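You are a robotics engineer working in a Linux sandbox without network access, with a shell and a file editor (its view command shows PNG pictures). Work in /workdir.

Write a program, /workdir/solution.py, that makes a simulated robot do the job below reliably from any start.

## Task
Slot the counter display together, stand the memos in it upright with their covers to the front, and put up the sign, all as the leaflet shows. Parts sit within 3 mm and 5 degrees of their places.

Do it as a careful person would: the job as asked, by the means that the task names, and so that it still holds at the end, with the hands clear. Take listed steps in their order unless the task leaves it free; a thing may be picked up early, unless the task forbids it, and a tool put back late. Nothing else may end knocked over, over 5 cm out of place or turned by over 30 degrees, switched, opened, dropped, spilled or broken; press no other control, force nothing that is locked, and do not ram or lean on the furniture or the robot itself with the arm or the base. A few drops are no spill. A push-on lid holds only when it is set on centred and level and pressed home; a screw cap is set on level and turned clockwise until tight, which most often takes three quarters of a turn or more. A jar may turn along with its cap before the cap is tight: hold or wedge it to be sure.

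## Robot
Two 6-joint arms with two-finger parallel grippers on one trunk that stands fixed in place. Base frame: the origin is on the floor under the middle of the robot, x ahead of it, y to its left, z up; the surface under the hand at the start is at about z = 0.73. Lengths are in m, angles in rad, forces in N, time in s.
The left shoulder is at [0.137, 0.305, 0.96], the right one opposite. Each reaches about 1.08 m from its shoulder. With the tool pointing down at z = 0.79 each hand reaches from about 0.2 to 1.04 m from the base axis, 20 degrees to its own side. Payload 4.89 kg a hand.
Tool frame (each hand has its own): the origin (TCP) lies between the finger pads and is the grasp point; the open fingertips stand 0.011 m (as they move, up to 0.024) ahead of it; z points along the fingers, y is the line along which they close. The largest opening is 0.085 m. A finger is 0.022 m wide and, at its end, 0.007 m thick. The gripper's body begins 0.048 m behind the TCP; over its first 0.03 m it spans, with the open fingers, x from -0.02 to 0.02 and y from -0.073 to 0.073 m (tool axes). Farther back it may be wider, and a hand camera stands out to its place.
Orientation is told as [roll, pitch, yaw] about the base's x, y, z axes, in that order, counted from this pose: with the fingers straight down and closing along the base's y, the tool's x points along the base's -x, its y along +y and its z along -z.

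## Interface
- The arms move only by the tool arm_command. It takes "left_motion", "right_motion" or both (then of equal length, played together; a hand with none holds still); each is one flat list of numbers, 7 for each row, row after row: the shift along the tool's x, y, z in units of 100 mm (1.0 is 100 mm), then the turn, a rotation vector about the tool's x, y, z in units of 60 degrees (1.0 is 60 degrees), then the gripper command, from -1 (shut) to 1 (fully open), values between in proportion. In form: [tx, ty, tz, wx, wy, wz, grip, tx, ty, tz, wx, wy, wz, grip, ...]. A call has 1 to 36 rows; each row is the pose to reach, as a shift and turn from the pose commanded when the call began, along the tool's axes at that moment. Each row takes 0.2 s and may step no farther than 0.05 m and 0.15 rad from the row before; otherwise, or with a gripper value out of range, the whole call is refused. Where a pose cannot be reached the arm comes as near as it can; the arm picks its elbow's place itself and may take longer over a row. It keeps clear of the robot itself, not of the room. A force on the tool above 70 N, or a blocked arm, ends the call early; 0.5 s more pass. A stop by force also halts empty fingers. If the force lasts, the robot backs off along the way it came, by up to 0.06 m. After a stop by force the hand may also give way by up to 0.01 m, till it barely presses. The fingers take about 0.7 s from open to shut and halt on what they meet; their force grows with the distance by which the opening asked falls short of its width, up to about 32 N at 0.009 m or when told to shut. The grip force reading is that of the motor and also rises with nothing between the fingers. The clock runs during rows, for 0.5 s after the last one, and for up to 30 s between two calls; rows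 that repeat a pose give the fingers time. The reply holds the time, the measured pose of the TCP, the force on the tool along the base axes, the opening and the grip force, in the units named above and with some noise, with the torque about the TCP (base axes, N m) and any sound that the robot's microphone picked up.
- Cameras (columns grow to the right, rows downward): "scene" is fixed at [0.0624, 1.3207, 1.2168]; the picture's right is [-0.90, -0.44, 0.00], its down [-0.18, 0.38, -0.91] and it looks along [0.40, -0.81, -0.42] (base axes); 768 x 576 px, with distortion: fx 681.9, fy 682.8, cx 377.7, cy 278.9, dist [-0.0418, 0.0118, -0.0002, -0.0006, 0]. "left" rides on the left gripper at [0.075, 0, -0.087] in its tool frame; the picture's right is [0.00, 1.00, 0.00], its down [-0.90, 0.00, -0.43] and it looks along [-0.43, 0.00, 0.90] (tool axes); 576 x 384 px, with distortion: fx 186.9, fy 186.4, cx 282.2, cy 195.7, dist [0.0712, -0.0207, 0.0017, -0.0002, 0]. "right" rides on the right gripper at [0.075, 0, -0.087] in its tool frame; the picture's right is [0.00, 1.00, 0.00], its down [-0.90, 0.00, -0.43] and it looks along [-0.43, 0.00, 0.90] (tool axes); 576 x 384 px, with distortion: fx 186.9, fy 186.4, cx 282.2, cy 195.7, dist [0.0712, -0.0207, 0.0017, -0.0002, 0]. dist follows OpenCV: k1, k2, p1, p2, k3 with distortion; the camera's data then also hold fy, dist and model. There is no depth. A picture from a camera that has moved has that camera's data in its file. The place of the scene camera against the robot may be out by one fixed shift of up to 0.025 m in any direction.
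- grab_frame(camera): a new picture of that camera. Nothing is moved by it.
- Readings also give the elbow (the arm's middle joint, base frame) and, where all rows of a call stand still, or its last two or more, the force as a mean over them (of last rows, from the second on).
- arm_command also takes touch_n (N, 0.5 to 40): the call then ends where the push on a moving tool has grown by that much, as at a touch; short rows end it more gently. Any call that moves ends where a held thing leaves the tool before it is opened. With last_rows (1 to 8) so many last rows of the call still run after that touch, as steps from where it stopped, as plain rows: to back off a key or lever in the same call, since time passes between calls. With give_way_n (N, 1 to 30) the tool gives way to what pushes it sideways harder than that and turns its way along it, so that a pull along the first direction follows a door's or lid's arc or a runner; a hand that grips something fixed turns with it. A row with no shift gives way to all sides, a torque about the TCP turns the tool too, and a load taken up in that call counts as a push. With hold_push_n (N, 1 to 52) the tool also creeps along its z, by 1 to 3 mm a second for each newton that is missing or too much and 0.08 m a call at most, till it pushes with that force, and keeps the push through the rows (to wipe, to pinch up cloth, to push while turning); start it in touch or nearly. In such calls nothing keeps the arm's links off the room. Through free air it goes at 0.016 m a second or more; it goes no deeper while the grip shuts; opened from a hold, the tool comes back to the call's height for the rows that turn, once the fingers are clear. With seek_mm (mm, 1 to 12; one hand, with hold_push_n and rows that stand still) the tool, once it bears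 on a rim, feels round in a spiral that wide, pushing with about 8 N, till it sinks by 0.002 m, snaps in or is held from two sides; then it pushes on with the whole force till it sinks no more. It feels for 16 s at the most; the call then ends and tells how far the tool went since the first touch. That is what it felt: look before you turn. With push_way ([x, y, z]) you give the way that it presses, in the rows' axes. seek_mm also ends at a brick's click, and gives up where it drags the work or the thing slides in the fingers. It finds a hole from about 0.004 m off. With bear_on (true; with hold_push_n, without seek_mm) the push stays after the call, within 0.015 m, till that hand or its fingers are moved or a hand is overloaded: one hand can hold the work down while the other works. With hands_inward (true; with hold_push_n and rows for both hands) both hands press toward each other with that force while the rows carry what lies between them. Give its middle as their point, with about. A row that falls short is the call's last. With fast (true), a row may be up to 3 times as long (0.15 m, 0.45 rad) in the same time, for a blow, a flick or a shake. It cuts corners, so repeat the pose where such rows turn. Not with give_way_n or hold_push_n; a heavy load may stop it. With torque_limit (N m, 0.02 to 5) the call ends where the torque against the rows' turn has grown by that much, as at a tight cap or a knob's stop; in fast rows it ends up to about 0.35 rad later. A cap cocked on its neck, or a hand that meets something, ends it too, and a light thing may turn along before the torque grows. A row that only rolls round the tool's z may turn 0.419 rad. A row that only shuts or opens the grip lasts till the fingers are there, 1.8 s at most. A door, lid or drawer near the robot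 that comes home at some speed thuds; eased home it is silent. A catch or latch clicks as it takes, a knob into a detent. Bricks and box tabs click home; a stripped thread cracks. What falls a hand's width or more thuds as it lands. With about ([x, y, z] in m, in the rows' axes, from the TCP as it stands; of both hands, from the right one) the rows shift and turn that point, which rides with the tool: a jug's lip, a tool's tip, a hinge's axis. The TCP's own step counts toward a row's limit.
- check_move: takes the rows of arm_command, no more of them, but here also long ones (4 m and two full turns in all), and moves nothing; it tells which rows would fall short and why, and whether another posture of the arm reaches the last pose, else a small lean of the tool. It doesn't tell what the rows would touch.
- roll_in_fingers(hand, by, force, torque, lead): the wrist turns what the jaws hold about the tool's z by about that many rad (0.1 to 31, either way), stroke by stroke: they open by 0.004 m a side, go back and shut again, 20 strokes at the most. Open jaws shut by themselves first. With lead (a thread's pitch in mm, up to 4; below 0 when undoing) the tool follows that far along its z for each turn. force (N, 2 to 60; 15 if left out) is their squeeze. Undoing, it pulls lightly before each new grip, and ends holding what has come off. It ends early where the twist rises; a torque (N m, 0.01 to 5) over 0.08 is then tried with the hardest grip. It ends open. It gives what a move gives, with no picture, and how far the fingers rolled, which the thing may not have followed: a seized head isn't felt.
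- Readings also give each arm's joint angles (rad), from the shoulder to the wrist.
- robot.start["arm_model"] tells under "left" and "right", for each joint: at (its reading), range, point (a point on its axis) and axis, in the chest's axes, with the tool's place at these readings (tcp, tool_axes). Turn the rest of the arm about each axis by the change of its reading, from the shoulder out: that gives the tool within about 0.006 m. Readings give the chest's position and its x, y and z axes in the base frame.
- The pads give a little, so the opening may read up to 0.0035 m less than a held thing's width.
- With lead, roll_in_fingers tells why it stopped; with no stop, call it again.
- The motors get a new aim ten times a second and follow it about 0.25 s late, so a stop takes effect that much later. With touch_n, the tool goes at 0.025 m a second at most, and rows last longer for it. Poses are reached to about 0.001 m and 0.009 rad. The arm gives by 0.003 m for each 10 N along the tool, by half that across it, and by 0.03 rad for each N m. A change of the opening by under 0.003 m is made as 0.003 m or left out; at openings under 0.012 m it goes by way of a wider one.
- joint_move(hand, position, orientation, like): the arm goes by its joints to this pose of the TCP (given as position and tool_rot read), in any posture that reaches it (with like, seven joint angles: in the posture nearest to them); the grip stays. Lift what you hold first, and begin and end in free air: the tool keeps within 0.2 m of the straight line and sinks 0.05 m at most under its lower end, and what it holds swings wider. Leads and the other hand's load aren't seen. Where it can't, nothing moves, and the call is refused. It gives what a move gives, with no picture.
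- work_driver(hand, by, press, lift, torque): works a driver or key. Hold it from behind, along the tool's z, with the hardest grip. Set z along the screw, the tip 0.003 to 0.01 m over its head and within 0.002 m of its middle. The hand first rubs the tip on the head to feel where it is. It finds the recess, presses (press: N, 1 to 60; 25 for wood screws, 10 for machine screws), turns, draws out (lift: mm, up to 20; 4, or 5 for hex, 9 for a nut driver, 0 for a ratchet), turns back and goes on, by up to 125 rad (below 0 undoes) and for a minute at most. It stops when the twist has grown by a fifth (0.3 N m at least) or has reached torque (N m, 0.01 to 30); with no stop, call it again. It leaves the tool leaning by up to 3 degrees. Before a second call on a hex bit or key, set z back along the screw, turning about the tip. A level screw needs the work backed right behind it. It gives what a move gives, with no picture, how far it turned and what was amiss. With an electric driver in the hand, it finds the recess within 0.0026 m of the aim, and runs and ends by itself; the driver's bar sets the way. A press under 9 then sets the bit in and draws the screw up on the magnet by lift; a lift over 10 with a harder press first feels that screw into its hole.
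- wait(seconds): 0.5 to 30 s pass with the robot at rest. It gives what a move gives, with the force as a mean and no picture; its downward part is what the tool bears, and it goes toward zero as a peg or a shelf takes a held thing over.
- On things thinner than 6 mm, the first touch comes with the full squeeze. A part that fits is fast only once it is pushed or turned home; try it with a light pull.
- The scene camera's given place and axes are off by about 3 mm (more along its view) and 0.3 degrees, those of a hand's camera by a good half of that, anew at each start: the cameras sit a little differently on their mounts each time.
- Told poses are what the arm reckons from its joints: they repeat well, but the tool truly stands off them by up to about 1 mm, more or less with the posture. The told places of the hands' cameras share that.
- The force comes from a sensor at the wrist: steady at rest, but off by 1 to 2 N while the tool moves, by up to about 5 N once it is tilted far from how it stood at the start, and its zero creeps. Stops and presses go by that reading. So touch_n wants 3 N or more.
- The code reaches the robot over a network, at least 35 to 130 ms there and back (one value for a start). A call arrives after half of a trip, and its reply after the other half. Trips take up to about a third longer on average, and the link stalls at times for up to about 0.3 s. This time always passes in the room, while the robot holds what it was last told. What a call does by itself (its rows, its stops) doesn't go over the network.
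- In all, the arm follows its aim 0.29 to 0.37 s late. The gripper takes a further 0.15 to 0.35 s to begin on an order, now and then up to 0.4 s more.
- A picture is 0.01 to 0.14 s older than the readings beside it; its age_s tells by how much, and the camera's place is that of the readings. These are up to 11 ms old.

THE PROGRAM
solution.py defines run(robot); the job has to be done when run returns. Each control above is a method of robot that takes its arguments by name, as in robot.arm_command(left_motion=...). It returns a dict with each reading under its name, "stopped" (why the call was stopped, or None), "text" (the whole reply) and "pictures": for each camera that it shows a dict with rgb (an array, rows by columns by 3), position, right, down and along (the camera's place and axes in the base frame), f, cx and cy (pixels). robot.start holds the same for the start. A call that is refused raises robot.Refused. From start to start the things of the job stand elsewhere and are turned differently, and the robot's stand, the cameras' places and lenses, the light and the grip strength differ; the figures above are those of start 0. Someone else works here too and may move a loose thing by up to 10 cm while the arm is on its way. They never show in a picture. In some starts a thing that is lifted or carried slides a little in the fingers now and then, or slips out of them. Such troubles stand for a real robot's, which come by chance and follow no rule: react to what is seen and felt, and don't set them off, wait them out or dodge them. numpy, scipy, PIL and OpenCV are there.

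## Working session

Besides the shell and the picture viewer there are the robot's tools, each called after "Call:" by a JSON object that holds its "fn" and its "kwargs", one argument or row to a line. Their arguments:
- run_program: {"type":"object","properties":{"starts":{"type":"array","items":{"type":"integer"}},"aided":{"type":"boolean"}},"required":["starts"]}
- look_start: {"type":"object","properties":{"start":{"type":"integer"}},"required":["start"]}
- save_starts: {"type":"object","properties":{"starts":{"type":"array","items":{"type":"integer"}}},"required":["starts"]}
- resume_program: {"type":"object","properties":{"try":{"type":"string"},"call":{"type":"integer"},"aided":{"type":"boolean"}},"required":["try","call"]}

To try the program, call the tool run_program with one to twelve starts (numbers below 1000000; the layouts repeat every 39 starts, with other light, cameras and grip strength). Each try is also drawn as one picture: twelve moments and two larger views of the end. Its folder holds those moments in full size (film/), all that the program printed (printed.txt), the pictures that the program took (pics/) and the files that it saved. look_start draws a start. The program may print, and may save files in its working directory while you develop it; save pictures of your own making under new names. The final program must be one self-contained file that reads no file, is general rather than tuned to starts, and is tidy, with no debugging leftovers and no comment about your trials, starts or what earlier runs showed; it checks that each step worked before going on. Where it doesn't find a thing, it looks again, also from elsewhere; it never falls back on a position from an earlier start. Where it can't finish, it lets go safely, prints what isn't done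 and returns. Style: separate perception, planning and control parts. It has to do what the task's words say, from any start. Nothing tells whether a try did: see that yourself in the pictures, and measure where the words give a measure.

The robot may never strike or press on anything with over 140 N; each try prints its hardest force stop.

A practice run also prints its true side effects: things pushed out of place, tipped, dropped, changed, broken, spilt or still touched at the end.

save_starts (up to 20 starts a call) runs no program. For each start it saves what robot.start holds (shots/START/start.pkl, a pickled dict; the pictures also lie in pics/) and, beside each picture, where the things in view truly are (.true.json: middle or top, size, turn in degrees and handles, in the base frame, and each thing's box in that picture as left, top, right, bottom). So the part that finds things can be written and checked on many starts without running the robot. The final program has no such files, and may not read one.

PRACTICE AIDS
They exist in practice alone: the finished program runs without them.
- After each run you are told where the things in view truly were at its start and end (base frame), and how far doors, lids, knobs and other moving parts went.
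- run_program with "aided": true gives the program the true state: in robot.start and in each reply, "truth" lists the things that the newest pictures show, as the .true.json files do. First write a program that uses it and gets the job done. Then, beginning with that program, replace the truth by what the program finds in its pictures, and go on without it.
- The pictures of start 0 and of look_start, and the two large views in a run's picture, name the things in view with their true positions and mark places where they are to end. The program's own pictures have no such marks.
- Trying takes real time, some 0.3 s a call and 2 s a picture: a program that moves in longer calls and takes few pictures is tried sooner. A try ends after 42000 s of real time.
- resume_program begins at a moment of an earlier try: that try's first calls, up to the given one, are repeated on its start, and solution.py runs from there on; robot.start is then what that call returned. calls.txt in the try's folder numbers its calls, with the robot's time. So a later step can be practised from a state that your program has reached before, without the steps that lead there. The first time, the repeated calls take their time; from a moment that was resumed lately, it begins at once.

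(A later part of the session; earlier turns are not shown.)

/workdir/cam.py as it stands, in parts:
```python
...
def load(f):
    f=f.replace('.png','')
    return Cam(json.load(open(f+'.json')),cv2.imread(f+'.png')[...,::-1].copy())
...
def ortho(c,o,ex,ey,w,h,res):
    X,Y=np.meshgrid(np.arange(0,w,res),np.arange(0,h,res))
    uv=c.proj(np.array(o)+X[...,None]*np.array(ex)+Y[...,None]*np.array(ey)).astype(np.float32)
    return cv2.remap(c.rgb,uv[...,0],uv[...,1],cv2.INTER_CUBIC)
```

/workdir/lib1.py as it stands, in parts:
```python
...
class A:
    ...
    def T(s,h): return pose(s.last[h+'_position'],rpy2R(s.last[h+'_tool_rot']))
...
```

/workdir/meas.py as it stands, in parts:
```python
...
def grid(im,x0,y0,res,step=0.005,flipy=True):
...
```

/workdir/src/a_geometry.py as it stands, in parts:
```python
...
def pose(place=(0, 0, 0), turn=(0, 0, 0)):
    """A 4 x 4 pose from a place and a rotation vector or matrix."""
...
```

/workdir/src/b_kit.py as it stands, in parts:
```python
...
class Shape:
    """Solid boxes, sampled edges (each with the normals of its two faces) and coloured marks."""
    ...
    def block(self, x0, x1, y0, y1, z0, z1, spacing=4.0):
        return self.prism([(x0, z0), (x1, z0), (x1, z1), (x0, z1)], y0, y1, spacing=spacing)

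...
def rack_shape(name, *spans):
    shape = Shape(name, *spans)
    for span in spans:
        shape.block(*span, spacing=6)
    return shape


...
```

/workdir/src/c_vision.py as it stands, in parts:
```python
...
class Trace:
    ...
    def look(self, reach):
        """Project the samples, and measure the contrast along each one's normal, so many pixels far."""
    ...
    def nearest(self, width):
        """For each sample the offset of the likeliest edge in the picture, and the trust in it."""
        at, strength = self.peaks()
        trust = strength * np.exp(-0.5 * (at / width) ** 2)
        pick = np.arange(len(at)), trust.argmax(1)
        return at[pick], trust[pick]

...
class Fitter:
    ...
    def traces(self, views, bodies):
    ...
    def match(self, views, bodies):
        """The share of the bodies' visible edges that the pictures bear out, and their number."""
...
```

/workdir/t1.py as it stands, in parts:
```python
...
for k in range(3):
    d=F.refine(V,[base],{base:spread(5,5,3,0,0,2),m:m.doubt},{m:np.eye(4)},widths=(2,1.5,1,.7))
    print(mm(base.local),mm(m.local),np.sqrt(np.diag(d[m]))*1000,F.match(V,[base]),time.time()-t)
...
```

```bash
cd /workdir; sed -i 's/spread(5,5,3,0,0,2)/spread(5,5,0,0,0,2)/g; /^tile/d' t1.py; cat >> t1.py <<'E'
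def scan(body,build,vals,names,rng=4,step=0.5,views=V):
    vals=list(vals)
    for it in range(2):
        for i in range(len(vals)):
            best=None
            for d in np.arange(-rng,rng+.01,step) if it==0 else np.arange(-.6,.61,.2):
                v=list(vals); v[i]+=d; body.shape=build(*v); s=F.match(views,[body]).share
                if best is None or s>best[0]: best=(s,v)
            vals=best[1]
    body.shape=build(*vals); print(dict(zip(names,np.round(vals,1).tolist())),round(best[0],3))
scan(ur,lambda a,b,c,d,e,f:rack_shape('u',(-a,a,-b,b,0,c),(-d,d,-e,-b,0,f)),(28,76,24,17,110,30),'a b c d e f'.split(),step=1)
scan(rr,lambda a,b,c:rack_shape('u',(-a,a,-b,b,0,c)),(104,70,20),'abc',step=1)
scan(lr,lambda a,b,c:rack_shape('u',(-a,a,-b,b,0,c)),(28,102,30),'abc',step=1)
scan(sr,lambda a,b,c:rack_shape('u',(-a,a,-b,b,0,c)),(28,81,30),'abc',step=1)
def sg(w,top,e,lo,hi,t):
    return Shape("sign", (-4, 4, -4, 4, 0, 122), (4, 54, -1, 1, 84, 120)).block(-w,w,-w,w,0,top,3).block(4,e,-t,t,lo,hi,3)
scan(s,sg,(4,122,54,84,120,1),'w top e lo hi t'.split(),1.5)
for b in (base,):
    res={}
    for t in F.traces(V,[b]):
        t.look(2); o,w=t.nearest(0.8); g=t.gain@b.pose[:3,:3]; P=t.edges[:,0]*1000; D=t.edges[:,1]
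        for p,d,gg,oo,ww in zip(P,D,g,o,w):
            if abs(d[0])>.9: key=('y',round(p[1],1),round(p[2])); ax=1
            else: key=('x',round(p[0],1)); ax=0
            res.setdefault(key,[]).append((gg[ax]/1000,oo,ww))
    for k in sorted(res):
        a=np.array(res[k]); 
        if len(a)>25: print(k,round((a[:,0]*a[:,1]*a[:,2]).sum()/(a[:,0]**2*a[:,2]).sum(),2),end='; ')
from meas import grid
import cam
c=cam.load('runs/006_start10/pics/036_scene'); T=np.array([[-0.9622,-0.2399,-0.1292,0.2655],[-0.2725,0.8436,0.4626,1.1478],[-0.002,0.4803,-0.8771,1.2418]])
p=T[:,3]+T[:,1]*(0.004-0.0172)
im=cam.ortho(c,p-T[:,0]*.03+T[:,2]*0.0,T[:,0],T[:,2],.09,.14,.00014)
cv2.imwrite('v/a.jpg',grid(im,-.03,0,.00014))
E
python3 t1.py | sed 's/Match(share=np.float64(\(.....\)[0-9]*)/(\1/g'
```

```text
[ 516.58  519.51  730.     -0.      0.   -120.57] [-1.16 -0.52 -0.83  0.12  0.1   0.1 ] [0.03 0.03 0.02 0.11 0.08 0.07] (0.743, count=11646) 0.27595996856689453
[ 516.6   519.48  730.     -0.      0.   -120.55] [-1.15 -0.67 -0.87  0.09  0.1   0.09] [0.03 0.03 0.02 0.11 0.08 0.07] (0.744, count=11670) 0.5557725429534912
[ 516.61  519.48  730.     -0.      0.   -120.55] [-1.15 -0.68 -0.88  0.09  0.1   0.09] [0.03 0.03 0.02 0.11 0.08 0.07] (0.744, count=11670) 0.8261396884918213
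upright rack [329.88 543.26 730.     0.     0.     2.85] (0.679, count=6809) (0.243, count=853)
    [ 0.03 60.11  6.43  1.44  0.15  0.05]
    [-0.08 20.04  6.37  1.33  0.1  -0.04]
    [ -0.02 -20.07   6.23   1.19   0.08  -0.05]
    [  0.07 -59.99   6.16   1.22   0.07  -0.01]
rail rack [530.66 843.6  730.     0.     0.   -12.22] (0.722, count=5728) (0.447, count=1000)
    [ -0.1  -53.74   6.22   0.23   0.2    0.02]
    [  0.05 -17.96   6.44   0.26   0.11   0.01]
    [ 0.06 17.92  6.29  0.11  0.2  -0.01]
    [-0.01 53.79  6.39  0.13  0.06 -0.01]
long memo rack [ 498.18  280.07  730.      0.      0.   -100.01] (0.811, count=3947) (0.484, count=656)
    [ -0.15 -84.22   6.67  -0.11   0.22   0.13]
    [ -0.07 -42.17   6.58  -0.02   0.13   0.03]
    [ 0.1   0.11  6.33  0.08  0.11 -0.1 ]
    [ 0.08 41.99  6.08 -0.01  0.08  0.04]
    [ 0.02 84.29  5.95  0.15  0.05 -0.04]
short memo rack [ 466.    135.67  730.     -0.     -0.   -101.5 ] (0.837, count=1940) (0.543, count=338)
    [ -0.68 -63.22   6.51  -0.06   0.13  -0.04]
    [ -0.11 -21.19   6.38  -0.06  -0.01  -0.02]
    [ 0.54 21.09  6.51  0.11 -0.15  0.1 ]
    [ 0.26 63.32  6.52  0.29 -0.11  0.16]
[  0.26 -97.62   8.8    2.3    2.28 -89.77] (0.732, count=1387)
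{'a': 31.2, 'b': 76.4, 'c': 22.6, 'd': 19.8, 'e': 111.8, 'f': 30.0} 0.673
{'a': 108.6, 'b': 70.2, 'c': 17.0} 0.639
{'a': 29.4, 'b': 102.2, 'c': 30.0} 0.651
{'a': 29.4, 'b': 81.4, 'c': 30.0} 0.739
{'w': 3.8, 'top': 121.5, 'e': 54.5, 'lo': 83.8, 'hi': 120.0, 't': 1.2} 0.749
('x', np.float64(-164.0)) 0.21; ('x', np.float64(-134.4)) -0.01; ('x', np.float64(-129.6)) -0.16; ('x', np.float64(-46.4)) 0.05; ('x', np.float64(-41.6)) -0.08; ('x', np.float64(41.6)) 0.12; ('x', np.float64(46.4)) -0.05; ('x', np.float64(129.6)) 0.13; ('x', np.float64(134.4)) -0.1; ('x', np.float64(149.6)) 0.14; ('x', np.float64(158.4)) -0.09; ('x', np.float64(164.0)) -0.04; ('y', np.float64(-44.3), 0) 0.27; ('y', np.float64(-44.3), 12) -0.23; ('y', np.float64(-36.8), 12) -0.11; ('y', np.float64(-11.7), 12) 0.12; ('y', np.float64(-11.7), 42) 0.15; ('y', np.float64(-4.4), 42) -0.45; ('y', np.float64(4.4), 42) -0.7; ('y', np.float64(7.3), 42) -0.05; ('y', np.float64(7.3), 72) 0.23; ('y', np.float64(36.8), 72) 0.12; ('y', np.float64(44.3), 0) 0.16; ('y', np.float64(44.3), 72) -0.16; 
```

View /workdir/v/a.jpg

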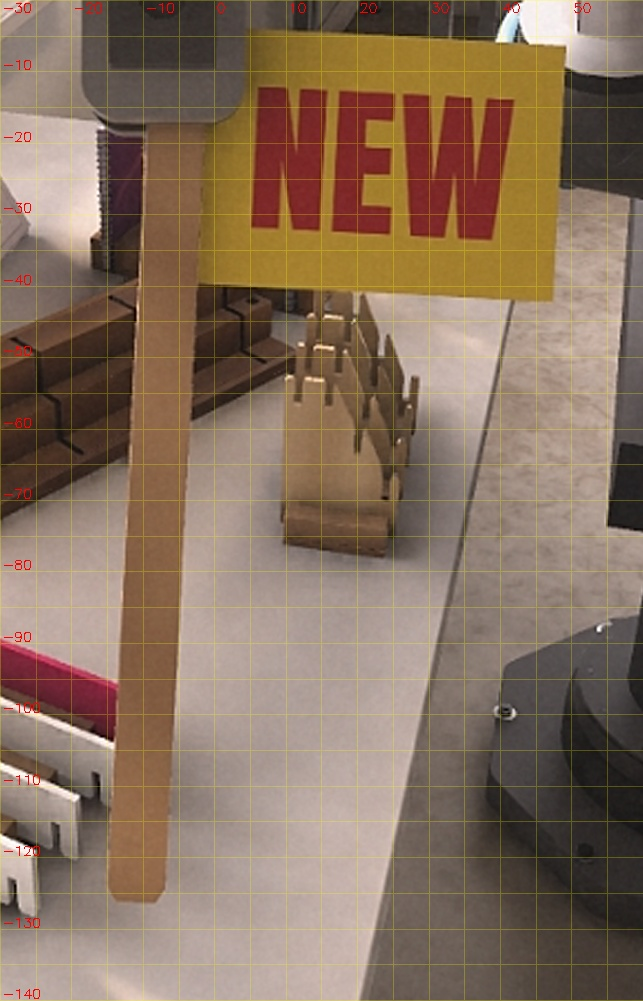

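```bash
cd /workdir && ls && cat src/a_geometry.py
```

```text
cam.py
dv.py
lib0.py
lib1.py
meas.py
pics
runs
sheet.py
shots
solution.py
src
start0
t1.pkl
t1.py
tr.py
v
"""Slot the counter display together, stand the memos in it and put up the sign.

The file has five parts: geometry, the kit, perception, planning and control.
Lengths are in metres, except in the kit's drawings, which are in millimetres.
"""
import itertools
from collections import namedtuple

import cv2
import numpy as np
from scipy.ndimage import maximum_filter1d
from scipy.spatial.transform import Rotation

# ======================================================================================
# Geometry
# ======================================================================================

MM = 0.001
DEG = np.pi / 180
UP = np.array([0.0, 0.0, 1.0])
FINGERS_DOWN = np.diag([-1.0, 1.0, -1.0])
inv = np.linalg.inv
norm = np.linalg.norm


def unit(v):
    v = np.asarray(v, float)
    return v / np.maximum(norm(v, axis=-1, keepdims=True), 1e-12)


def wrap(angle):
    return (angle + np.pi) % (2 * np.pi) - np.pi


def pose(place=(0, 0, 0), turn=(0, 0, 0)):
    """A 4 x 4 pose from a place and a rotation vector or matrix."""
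    turn = np.asarray(turn, float)
    T = np.eye(4)
    T[:3, :3] = turn if turn.ndim == 2 else Rotation.from_rotvec(turn).as_matrix()
    T[:3, 3] = place
    return T


def standing(x, y, z, yaw=0.0):
    return pose((x, y, z), (0, 0, yaw))


def twist(T):
    """The shift and the rotation vector of a pose, as six numbers."""
    return np.r_[T[:3, 3], Rotation.from_matrix(T[:3, :3]).as_rotvec()]


def untwist(six):
    return pose(six[:3], six[3:])


def shifted(T, by):
    return pose(by) @ T


def carry(T, points):
    return np.asarray(points) @ T[:3, :3].T + T[:3, 3]


def heading(T):
    return np.arctan2(T[1, 0], T[0, 0])


def line(start, end, step, turn_step=0.14):
    """Poses along the straight way from start (left out) to end."""
    shift = end[:3, 3] - start[:3, 3]
    turn = twist(inv(start) @ end)[3:]
    count = int(max(1, np.ceil(norm(shift) / step - 1e-6), np.ceil(norm(turn) / turn_step)))
    return [shifted(start @ pose(turn=turn * k / count), shift * k / count) for k in range(1, count + 1)]


class Boxes:
    """A set of oriented boxes: what hides things from a camera and what a hand must avoid."""

    def __init__(self, frames=(), halves=()):
        self.frames = np.array(frames, float).reshape(-1, 4, 4)
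        self.halves = np.array(halves, float).reshape(-1, 3)

    @staticmethod
    def drawn(*spans):
        """Boxes given as (x0, x1, y0, y1, z0, z1) in millimetres."""
        spans = np.array(spans, float).reshape(-1, 3, 2) * MM
        return Boxes([pose(s.mean(1)) for s in spans], abs(spans[..., 1] - spans[..., 0]) / 2)

    @staticmethod
    def bars(starts, ends, across, halves):
        """Boxes that run from point to point, with the given half widths."""
        along = unit(ends - starts)
        side = unit(np.cross(along, across))
        frames = np.zeros(along.shape[:-1] + (4, 4))
        frames[..., :3, :] = np.stack([np.cross(side, along), side, along, (starts + ends) / 2], -1)
        frames[..., 3, 3] = 1
        length = norm(ends - starts, axis=-1)[..., None] / 2
        return Boxes(frames, np.concatenate([np.broadcast_to(halves, length.shape[:-1] + (2,)), length], -1))

    @staticmethod
    def join(sets):
        sets = [Boxes()] + list(sets)
        return Boxes(np.concatenate([s.frames for s in sets]), np.concatenate([s.halves for s in sets]))

    def at(self, T):
        """These boxes at a pose, or at each of several poses."""
        frames = np.asarray(T).reshape(-1, 1, 4, 4) @ self.frames
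        return Boxes(frames, np.tile(self.halves, (len(frames), 1)))

    def grown(self, by):
        return Boxes(self.frames, np.maximum(self.halves + by, 1e-5))

    def corners(self):
        signs = np.array(list(itertools.product((-1, 1), repeat=3)))
        local = signs * self.halves[:, None]
        return (local @ self.frames[:, :3, :3].transpose(0, 2, 1) + self.frames[:, None, :3, 3]).reshape(-1, 3)

    def gap(self, other, enough=0.05):
        """The least distance to other boxes (below zero where they overlap), up to enough."""
        apart = other.frames[None, :, :3, 3] - self.frames[:, None, :3, 3]
        span = [(abs(b.frames[:, :3, :3]) @ b.halves[..., None])[..., 0] for b in (self, other)]
        i, j = np.nonzero((abs(apart) - span[0][:, None] - span[1][None]).max(-1) < enough)
        if not len(i):
            return enough
        a, b = self.frames[i, :3, :3].transpose(0, 2, 1), other.frames[j, :3, :3].transpose(0, 2, 1)
        crossed = np.cross(a[:, :, None], b[:, None]).reshape(-1, 9, 3)
        crossed = np.where(norm(crossed, axis=-1, keepdims=True) > 1e-3, unit(crossed), a[:, :1])
        axes = np.concatenate([a, b, crossed], 1)
        reach = (abs(axes @ a.transpose(0, 2, 1)) @ self.halves[i, :, None]
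                 + abs(axes @ b.transpose(0, 2, 1)) @ other.halves[j, :, None])
        return min(enough, (abs(axes @ apart[i, j, :, None]) - reach).max(1).min())

    def hide(self, eye, points):
        """Which points are hidden from the eye by one of the boxes."""
        hidden = np.zeros(len(points), bool)
        rays = points - eye
        length = norm(rays, axis=1)
        for T, half in zip(self.frames, self.halves):
            middle = T[:3, 3] - eye
            ahead = rays @ middle / length
            near = np.nonzero((middle @ middle - ahead ** 2 < half @ half) & ~hidden)[0]
            if len(near):
                origin, way = -middle @ T[:3, :3], rays[near] @ T[:3, :3] + 1e-12
                a, b = (-half - origin) / way, (half - origin) / way
                enter, leave = np.minimum(a, b).max(1), np.maximum(a, b).min(1)
                hidden[near] = (enter < leave) & (enter < 1) & (leave > 0)
        return hidden


class Arm:
    """Closed-form kinematics of one arm, in the posture that it has at the start."""

    JOINTS = [0, 1, 3, 4, 5, 6]
    LINK_HALVES = np.array([0.062, 0.06, 0.045, 0.045, 0.045, 0.042])

    def __init__(self, model, chest):
        point = np.array(model["point"])[self.JOINTS] + chest
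        axis = unit(np.array(model["axis"])[self.JOINTS])
        tool = pose(np.array(model["tcp"]) + chest, np.array(model["tool_axes"]).T)
        side, along = axis[1], tool[:3, 2]
        self.limits = np.array(model["range"])[self.JOINTS]
        self.foot = point[0]
        self.hand = (tool[:3, 3] - point[4]) @ along
        wrist = tool[:3, 3] - self.hand * along
        self.upper, self.fore, self.link = (
            norm(np.cross(v, side)) for v in (point[2] - point[1], point[3] - point[2], wrist - point[3]))
        self.offset = (wrist - self.foot) @ side
        ways = [UP, side, side, side, np.cross(along, side), along]
        self.signs = np.sign([a @ w for a, w in zip(axis, ways)])
        self.zero = np.array(model["at"])[self.JOINTS] - self.signs * self._angles(tool)

    def _angles(self, T):
        along = T[..., :3, 2]
        wrist = T[..., :3, 3] - self.hand * along - self.foot
        with np.errstate(invalid="ignore"):
            swing = (np.arctan2(wrist[..., 1], wrist[..., 0])
                     - np.arcsin(self.offset / norm(wrist[..., :2], axis=-1)))
            ahead = np.stack([np.cos(swing), np.sin(swing), 0 * swing], -1)
            side = np.cross(UP, ahead)
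            link = unit(np.cross(along, side))
            end = wrist - self.link * link
            r, h = (end * ahead).sum(-1), end[..., 2]
            elbow = np.arccos((r * r + h * h - self.upper ** 2 - self.fore ** 2) / (2 * self.upper * self.fore))
        shoulder = np.arctan2(r, h) - np.arctan2(self.fore * np.sin(elbow), self.upper + self.fore * np.cos(elbow))
        pitch = np.arctan2((link * ahead).sum(-1), link[..., 2]) - shoulder - elbow
        lean = np.arctan2((along * side).sum(-1), (along * np.cross(side, link)).sum(-1))
        x = T[..., :3, 0]
        roll = np.arctan2(-(x * np.cross(along, link)).sum(-1), -(x * link).sum(-1))
        return np.stack([swing, shoulder, elbow, pitch, lean, roll], -1)

    def joints(self, T):
        """The joint angles for tool poses; not a number where out of reach."""
        middle = self.limits.mean(1)
        return middle + wrap(self.zero + self.signs * self._angles(np.asarray(T)) - middle)

    def _chain(self, q):
        swing, shoulder, elbow, pitch, lean, roll = np.moveaxis((q - self.zero) * self.signs, -1, 0)[..., None]
        ahead = np.concatenate([np.cos(swing), np.sin(swing), 0 * swing], -1)
        side = np.cross(UP, ahead)
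        upper, fore, link = (np.sin(a) * ahead + np.cos(a) * UP
                             for a in (shoulder, shoulder + elbow, shoulder + elbow + pitch))
        along = np.cos(lean) * np.cross(side, link) + np.sin(lean) * side
        x = -np.cos(roll) * link - np.sin(roll) * np.cross(along, link)
        bend = self.foot + self.upper * upper
        end = bend + self.fore * fore
        across = self.offset * side
        wrist = end + across + self.link * link
        return (self.foot + across, bend + across, bend, end, end + across, wrist), x, along

    def tool(self, q):
        """The tool poses for joint angles."""
        chain, x, along = self._chain(q)
        T = np.zeros(q.shape[:-1] + (4, 4))
        T[..., :3, :] = np.stack([x, np.cross(along, x), along, chain[-1] + self.hand * along], -1)
        T[..., 3, 3] = 1
        return T

    def links(self, q):
        """The arm's links as boxes, for one posture or several."""
        chain, _, along = self._chain(q)
        points = np.stack(chain + (chain[-1] + 0.1 * along,), -2)
        starts, ends = points[..., :-1, :], points[..., 1:, :]
        beyond = unit(ends - starts) * self.LINK_HALVES[:, None]
        return Boxes.bars(starts - beyond, ends + beyond * [[1], [1], [1], [1], [1], [0]],
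                          np.array([0.01, 0.02, 1.0]), np.c_[self.LINK_HALVES, self.LINK_HALVES])
```

```bash
cd /workdir && cat src/b_kit.py && cat src/c_vision.py
```

```text
# ======================================================================================
# The kit: shapes of its parts, and their places as the leaflet shows them.
# A part's frame: x along its face, y through it from front to back, z up from its foot.
# ======================================================================================

TABLE_Z = 0.73
X, Y, Z = np.eye(3)


class Shape:
    """Solid boxes, sampled edges (each with the normals of its two faces) and coloured marks."""

    def __init__(self, name, *spans):
        self.name = name
        self.boxes = Boxes.drawn(*spans)
        self.edges = np.zeros((0, 4, 3))
        self.marks = []

    def edge(self, a, b, face, other_face, spacing=4.0):
        a, b = np.array(a, float), np.array(b, float)
        count = int(round(norm(b - a) / spacing))
        rows = [[(a + (b - a) * (k + 0.5) / count) * MM, unit(b - a), face, other_face] for k in range(count)]
        self.edges = np.concatenate([self.edges, np.reshape(rows, (-1, 4, 3))])
        return self

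    def prism(self, outline, low, high, axis=1, spacing=4.0):
        """The edges of an anticlockwise outline that is drawn out along one axis."""
        def point(uv, w):
            return np.insert(np.array(uv, float), axis, w)

        ends = list(zip(outline, outline[1:] + outline[:1]))
        rims = [unit(point((b[1] - a[1], a[0] - b[0]), 0)) for a, b in ends]
        for k, (a, b) in enumerate(ends):
            for w, sign in ((low, -1), (high, 1)):
                self.edge(point(a, w), point(b, w), rims[k], point((0, 0), sign), spacing)
            if rims[k] @ rims[k - 1] < 0.8:
                self.edge(point(a, low), point(a, high), rims[k], rims[k - 1], spacing)
        return self

    def block(self, x0, x1, y0, y1, z0, z1, spacing=4.0):
        return self.prism([(x0, z0), (x1, z0), (x1, z1), (x0, z1)], y0, y1, spacing=spacing)

    def mark(self, colour, xs, ys, zs, weight=1.0):
        """Points that have this colour from wherever they are seen (or never, with a weight below 0)."""
        points = np.array(list(itertools.product(xs, ys, zs)), float) * MM
        self.marks.append((colour, points, weight))
        return self


SLOTS_X = (-132, -44, 44, 132)
RAILS_YZ = ((-28.5, 12), (-9.5, 42), (9.5, 72), (28.5, 72))
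POCKETS_X = (-88, 0, 88)
POCKETS_YZ = ((-19, 12), (0, 42), (19, 72))
SIGN_XYZ = (154, 0, 12)
COLUMNS = ("orange", "teal", "purple")


def base_shape():
    end, side, low, high, slot, wall, hole = 164, 44.3, -11.7, 7.3, 2.4, 36.8, 4.4
    shape = Shape("base", (-end, end, -side, side, 0, 12), (-end, end, low, side, 0, 42),
                  (-end, end, high, side, 0, 72))
    shape.prism([(-side, 0), (side, 0), (side, 72), (high, 72), (high, 42), (low, 42), (low, 12), (-side, 12)],
                -end, end, axis=0, spacing=6)
    stairs = [(-wall, 12), (low, 12), (low, 42), (high, 42), (high, 72), (wall, 72)]
    for x in SLOTS_X:
        for (a, b), face in zip(zip(stairs, stairs[1:]), itertools.cycle((Z, -Y))):
            for sign in (-1, 1):
                shape.edge((x + sign * slot, *a), (x + sign * slot, *b), face, face, 2.5)
        for y, z in (stairs[0], stairs[-1]):
            shape.edge((x - 1, y, z), (x + 1, y, z), Z, Z, 1)
    x, y = SIGN_XYZ[:2]
    for sign in (-1, 1):
        shape.edge((x + sign * hole, y - 3, 42), (x + sign * hole, y + 3, 42), Z, Z, 1.5)
        shape.edge((x - 3, y + sign * hole, 42), (x + 3, y + sign * hole, 42), Z, Z, 1.5)
    return shape


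def upright_shape():
    shape = Shape("upright", (-36.5, -26, -2, 2, 0, 28), (-36.5, -31, -2, 2, 0, 46), (-26, -7, -2, 2, 0, 58),
                  (-20, -12, -2, 2, 0, 70), (-7, 36.5, -2, 2, 0, 88), (2, 36.5, -2, 2, 0, 106))
    return shape.prism([
        (-35.5, 0), (35.5, 0), (36.5, 1), (36.5, 104.3), (35, 106), (32.3, 106), (30.8, 104.3), (30.8, 88),
        (26.2, 88), (26.2, 104.3), (24.7, 106), (13.3, 106), (11.8, 104.3), (11.8, 88), (7.2, 88), (7.2, 103),
        (5.5, 105.7), (-6, 80), (-7.2, 74), (-7.2, 58), (-11.8, 58), (-11.8, 73), (-13.5, 75.7), (-25, 50),
        (-26.2, 44), (-26.2, 28), (-30.8, 28), (-30.8, 44.3), (-32.3, 46), (-35, 46), (-36.5, 44.3), (-36.5, 1),
    ], -2, 2, spacing=3)


def rail_shape(name):
    outline = [(-144, 40), (-144, 1.5), (-142.5, 0)]
    for x in SLOTS_X:
        outline += [(x - 3.8, 0), (x - 2.3, 1.5), (x - 2.3, 20), (x + 2.3, 20), (x + 2.3, 1.5), (x + 3.8, 0)]
    shape = Shape(name, (-144, 144, -2, 2, 0, 40))
    shape.prism(outline + [(142.5, 0), (144, 1.5), (144, 40)], -2, 2, spacing=4.5)
    for sign in (-1, 1):
        shape.edge((sign * 144, -1, 40), (sign * 144, 1, 40), Z, sign * X, 0.7)
    return shape


def memo_shape():
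    shape = Shape("memo", (-40.5, 40.5, -4, 4, 0, 127))
    shape.block(-35.5, 40.5, -4, 4, 0, 127)
    return shape.edge((40.5, -2.5, 127), (40.5, 2.5, 127), Z, X, 1)


def sign_shape():
    shape = Shape("sign", (-4, 4, -4, 4, 0, 122), (4, 54, -1, 1, 84, 120))
    shape.block(-4, 4, -4, 4, 0, 122, 3)
    return shape.block(4, 54, -1, 1, 84, 120, 3)


def rack_shape(name, *spans):
    shape = Shape(name, *spans)
    for span in spans:
        shape.block(*span, spacing=6)
    return shape


BASE, UPRIGHT, MEMO, SIGN = base_shape(), upright_shape(), memo_shape(), sign_shape()
NAME_RAIL, RAIL = rail_shape("name rail"), rail_shape("rail")
UPRIGHT_RACK = rack_shape("upright rack", (-28, 28, -76, 76, 0, 24), (-17, 17, -110, -76, 0, 30))
RAIL_RACK = rack_shape("rail rack", (-100, 100, -70, 70, 0, 20))
LONG_RACK = rack_shape("long memo rack", (-28, 28, -102, 102, 0, 30))
SHORT_RACK = rack_shape("short memo rack", (-28, 28, -81, 81, 0, 30))

RACK_SEATS = {
    UPRIGHT_RACK: [(UPRIGHT, standing(0, y * MM, 6 * MM)) for y in (60, 20, -20, -60)]
    + [(SIGN, standing(0, -93 * MM, 8 * MM, -90 * DEG))],
    RAIL_RACK: [(NAME_RAIL if y < -50 else RAIL, standing(0, y * MM, 6 * MM)) for y in (-54, -18, 18, 54)],
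    LONG_RACK: [(MEMO, standing(0, y * MM, 6 * MM)) for y in (-84, -42, 0, 42, 84)],
    SHORT_RACK: [(MEMO, standing(0, y * MM, 6 * MM)) for y in (-63, -21, 21, 63)],
}


def finger_tip(opening):
    """How far the fingertips stand ahead of the TCP, in millimetres."""
    return 24 - 57 + np.sqrt(57 ** 2 - (opening / MM / 2 - 6.2) ** 2)


def gripper_boxes(opening):
    """The gripper with its camera, in the tool frame."""
    w, tip = opening / MM / 2, finger_tip(opening)
    spans = [(-20, 20, -25, 25, -75, -48), (-30, 30, -43, 43, -95, -68), (-39, 39, -39, 39, -145, -88),
             (-57, -28, -18, 18, -120, -78), (30, 101, -16, 16, -132, -96), (78, 96, -16, 16, -96, -82)]
    starts, ends, halves = [], [], []
    for s in (-1, 1):
        spans += [(-11, 11, s * w, s * (w + 6.5), tip - 37.5, tip),
                  (-7.5, 7.5, s * w, s * (w + 13.3), tip - 45, tip - 6)]
        inner, outer = (0, s * (w + 7), tip - 44), (0, s * (w + 24), tip - 50)
        starts += [inner, outer, inner]
        ends += [(0, s * 13, -77), (0, s * (58 + w / 4), -72 - w / 2.5), outer]
        halves += [(19.5, 7), (14, 7.5), (8, 6)]
    starts, ends = np.array(starts) * MM, np.array(ends) * MM
    beyond = unit(ends - starts) * 6 * MM
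    return Boxes.join([Boxes.drawn(*spans), Boxes.bars(starts - beyond, ends + beyond, X, np.array(halves) * MM)])


class Body:
    """A thing in the room: its shape and its pose on whatever carries it."""

    def __init__(self, shape, local, parent=None):
        self.shape, self.local, self.parent = shape, local, parent
        self.seat = None
        self.colour = None

    @property
    def pose(self):
        return self.local if self.parent is None else self.parent.pose @ self.local

    @property
    def boxes(self):
        return self.shape.boxes.at(self.pose)

    def lineage(self):
        return [self] + (self.parent.lineage() if self.parent else [])

    def hand_to(self, parent):
        """Change what carries this body, leaving it where it is."""
        self.local = self.pose if parent is None else inv(parent.pose) @ self.pose
        self.parent = parent


# ======================================================================================
# Perception
# ======================================================================================

def spread(x=0.0, y=0.0, z=0.0, roll=0.0, pitch=0.0, yaw=0.0):
    """How far a pose may be off, along and about its own axes, in millimetres and degrees."""
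    return np.array([x * MM, y * MM, z * MM, roll * DEG, pitch * DEG, yaw * DEG])


class Mount:
    """The correction to a camera's told pose, and how well it is known."""

    def __init__(self, doubt):
        self.local = np.eye(4)
        self.doubt = np.diag(doubt ** 2)


class View:
    """One picture with its camera, and the robot's own parts as they stood when it was taken."""

    def __init__(self, picture, mount, robot_boxes):
        axes = np.array([picture["right"], picture["down"], picture["along"]], float).T
        self.told = pose(picture["position"], Rotation.from_matrix(axes).as_matrix())
        self.focal = np.array([picture["f"], picture.get("fy", picture["f"])], float)
        self.centre = np.array([picture["cx"], picture["cy"]], float)
        self.dist = np.array(picture.get("dist", np.zeros(5)), float)
        self.mount, self.robot_boxes = mount, robot_boxes
        self.rgb = np.asarray(picture["rgb"], np.uint8)
        self.size = np.array(self.rgb.shape[1::-1])
        self.corner = 1.05 * norm(self.size / 2 / self.focal)
        mix = np.array([[0.3, 0.5, 0.2], [1.0, -1.0, 0.0], [0.4, 0.4, -0.8]], np.float32)
        self.tones = cv2.transform(np.log(self.rgb.astype(np.float32) + 25), mix)
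        self.tones[..., 1:] = cv2.GaussianBlur(self.tones[..., 1:], (0, 0), 0.6)

    @property
    def pose(self):
        return self.told @ self.mount.local

    def project(self, points):
        """The pixels of points; far outside the picture for those that are out of view."""
        T = self.pose
        q = (points - T[:3, 3]) @ T[:3, :3]
        depth = np.maximum(q[..., 2], 1e-4)
        x, y = q[..., 0] / depth, q[..., 1] / depth
        r = x * x + y * y
        k1, k2, p1, p2, k3 = self.dist
        scale = 1 + r * (k1 + r * (k2 + r * k3))
        bent = np.stack([x * scale + 2 * p1 * x * y + p2 * (r + 2 * x * x),
                         y * scale + p1 * (r + 2 * y * y) + 2 * p2 * x * y], -1)
        return np.where(r[..., None] < self.corner ** 2, bent * self.focal + self.centre, -1000.0)

    def inside(self, pixels, margin=3):
        return ((pixels > margin) & (pixels < self.size - 1 - margin)).all(-1)

    def sees(self, points, boxes):
        """Which points are in the picture and hidden neither by the boxes nor by the robot."""
        seen = self.inside(self.project(points))
        for hiding in (self.robot_boxes, boxes):
            seen[seen] = ~hiding.hide(self.pose[:3, 3], points[seen])
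        return seen

    @staticmethod
    def sample(image, pixels):
        grid = pixels.astype(np.float32).reshape(len(pixels), -1, 2)
        values = cv2.remap(image, grid[..., 0], grid[..., 1], cv2.INTER_LINEAR, borderMode=cv2.BORDER_REPLICATE)
        return values.reshape(pixels.shape[:-1] + image.shape[2:])


class Trace:
    """The edge samples of one body that one view can see, and what the picture shows across them."""

    STEP = 0.5
    FAINT = 0.05

    def __init__(self, view, body, hiding):
        self.view, self.body = view, body
        T = body.pose
        edges = body.shape.edges
        points = carry(T, edges[:, 0])
        sight = unit(view.pose[:3, 3] - points)
        turned = edges[:, 1:] @ T[:3, :3].T
        facing = (turned[:, 1:] * sight[:, None]).sum(-1).max(1) > 0.03
        facing &= abs((turned[:, 0] * sight).sum(-1)) < 0.99
        facing[facing] = view.sees(points[facing] + 0.001 * sight[facing], hiding)
        self.edges = edges[facing]

    def look(self, reach):
        """Project the samples, and measure the contrast along each one's normal, so many pixels far."""
        view, T = self.view, self.body.pose
        self.points = carry(T, self.edges[:, 0])
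        self.pixels = view.project(self.points)
        slopes = (view.project(self.points[:, None] + 1e-4 * np.eye(3)) - self.pixels[:, None]) / 1e-4
        along = unit(np.einsum("ni,nij->nj", self.edges[:, 1] @ T[:3, :3].T, slopes))
        self.normal = along[:, ::-1] * (1, -1)
        self.gain = np.einsum("nij,nj->ni", slopes, self.normal)
        offsets = np.arange(-reach - 1.5, reach + 1.6, self.STEP)
        across = self.pixels[:, None] + offsets[:, None] * self.normal[:, None]
        tones = sum(view.sample(view.tones, across + side * along[:, None]) for side in (-0.8, 0, 0.8)) / 3
        tones = tones[:, 2:] + 2 * tones[:, 1:-1] + tones[:, :-2]
        self.contrast = norm(tones[:, 2:] - tones[:, :-2], axis=-1) / 4
        self.offsets = offsets[2:-2]

    def peaks(self):
        c = self.contrast
        top = (c[:, 1:-1] >= c[:, :-2]) & (c[:, 1:-1] > c[:, 2:])
        bend = np.maximum(2 * c[:, 1:-1] - c[:, :-2] - c[:, 2:], 1e-9)
        at = self.offsets[1:-1] + self.STEP * np.clip((c[:, 2:] - c[:, :-2]) / (2 * bend), -0.5, 0.5)
        strength = c[:, 1:-1] ** 2 / (c[:, 1:-1] ** 2 + self.FAINT ** 2)
        return at, strength * top

    def nearest(self, width):
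        """For each sample the offset of the likeliest edge in the picture, and the trust in it."""
        at, strength = self.peaks()
        trust = strength * np.exp(-0.5 * (at / width) ** 2)
        pick = np.arange(len(at)), trust.argmax(1)
        return at[pick], trust[pick]

    def rewards(self, width):
        """For each sample and each offset, how near a clear edge it lies."""
        strength = self.peaks()[1].astype(np.float32)
        table = strength.copy()
        for k in range(1, min(int(2.5 * width / self.STEP) + 1, strength.shape[1])):
            fade = np.float32(np.exp(-0.5 * (k * self.STEP / width) ** 2))
            table[:, k:] = np.maximum(table[:, k:], fade * strength[:, :-k])
            table[:, :-k] = np.maximum(table[:, :-k], fade * strength[:, k:])
        return table

    def leverage(self, frame):
        """Pixels along each normal for a shift along, and a turn about, the axes of a frame."""
        R = frame[:3, :3]
        return np.c_[self.gain @ R, np.cross(self.points - frame[:3, 3], self.gain) @ R]


Match = namedtuple("Match", "share count")


class Fitter:
    """Moves bodies, and corrects cameras, until the bodies' edges lie on those in the pictures."""

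    def __init__(self, bodies):
        self.bodies = bodies

    def traces(self, views, bodies):
        shown = list(dict.fromkeys(list(self.bodies) + list(bodies)))
        boxes = {b: b.boxes for b in shown}
        traces = []
        for body in bodies:
            hiding = Boxes.join(boxes[b].grown(-0.0004 if b is body else 0.0002) for b in shown)
            traces += [Trace(view, body, hiding) for view in views]
        return [t for t in traces if len(t.edges)]

    def match(self, views, bodies):
        """The share of the bodies' visible edges that the pictures bear out, and their number."""
        trust = [np.zeros(0)]
        for trace in self.traces(views, bodies):
            trace.look(2)
            trust.append(trace.nearest(0.8)[1])
        trust = np.concatenate(trust)
        return Match(trust.sum() / max(len(trust), 1), len(trust))

    def search(self, views, bodies, mover, span, pivot=np.eye(4), tries=6000):
        """Shift and turn the mover, within the span, to where the bodies' edges fit best."""
        traces = self.traces(views, bodies)
        if not traces:
            return
        free = np.nonzero(span)[0]
        levers = []
        for trace in traces:
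            trace.look(1)
            frame = trace.view.pose if isinstance(mover, Mount) else mover.pose @ pivot
            levers.append(trace.leverage(frame)[:, free] * span[free] * (-1 if isinstance(mover, Mount) else 1))
        lever = np.concatenate(levers)
        pixels = np.maximum(np.percentile(abs(lever), 85, axis=0), 0.3)
        step = max(0.7, (np.prod(2 * pixels + 1) / tries) ** (1 / len(free)))
        reach = int(min(60, np.percentile(abs(lever).sum(1), 95) + 3))
        tables = []
        for trace in traces:
            trace.look(reach)
            tables.append(trace.rewards(0.75 * step))
        table = np.concatenate(tables)
        table = np.pad(table - table.mean(1, keepdims=True), ((0, 0), (1, 1)))
        grid = np.array(list(itertools.product(*(np.linspace(-1, 1, 2 * int(np.ceil(p / step)) + 1) for p in pixels))))
        rows = np.arange(0, len(table), max(1, len(table) // 1200))
        index = (grid @ lever[rows].T / Trace.STEP + table.shape[1] / 2).astype(np.int32)
        score = table[rows, np.clip(index, 0, table.shape[1] - 1)].sum(1)
        move = np.zeros(6)
        move[free] = grid[np.argmax(score * (1 - 0.03 * (grid ** 2).sum(1)))] * span[free]
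        mover.local = mover.local @ pivot @ untwist(move) @ inv(pivot)
        if step > 1.0:
            finer = np.zeros(6)
            finer[free] = span[free] * np.minimum(1, 1.6 * step / pixels)
            self.search(views, bodies, mover, finer, pivot, tries)

    def refine(self, views, bodies, movers, homes=None, widths=(1.5, 1.0, 0.7, 0.7)):
        """Least squares over the movers (bodies or mounts), each with a spread or a covariance.

        The spread counts from a mover's entry in homes, or else from where it is now.
        Returns each mover's covariance.
        """
        homes = {m: (homes or {}).get(m, m.local) for m in movers}
        slots = {m: slice(6 * k, 6 * k + 6) for k, m in enumerate(movers)}
        prior = np.zeros((6 * len(movers),) * 2)
        for mover, doubt in movers.items():
            doubt = np.diag(doubt ** 2) if doubt.ndim == 1 else doubt
            prior[slots[mover], slots[mover]] = inv(doubt + 1e-14 * np.eye(6))
        traces = self.traces(views, bodies)
        for width in widths:
            normal = prior.copy()
            pull = -prior @ np.concatenate([twist(inv(homes[m]) @ m.local) for m in movers])
            for trace in traces:
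                trace.look(3)
                offset, trust = trace.nearest(width)
                lever = np.zeros((len(offset), len(pull)))
                for mover in trace.body.lineage():
                    if mover in slots:
                        lever[:, slots[mover]] = trace.leverage(mover.pose)
                if trace.view.mount in slots:
                    lever[:, slots[trace.view.mount]] = -trace.leverage(trace.view.pose)
                weighted = lever.T * trust / 0.6 ** 2
                normal += weighted @ lever
                pull += weighted @ offset
            step = np.linalg.solve(normal, pull)
            for mover in movers:
                mover.local = mover.local @ untwist(step[slots[mover]])
        doubts = inv(normal)
        return {m: doubts[slots[m], slots[m]] for m in movers}
```

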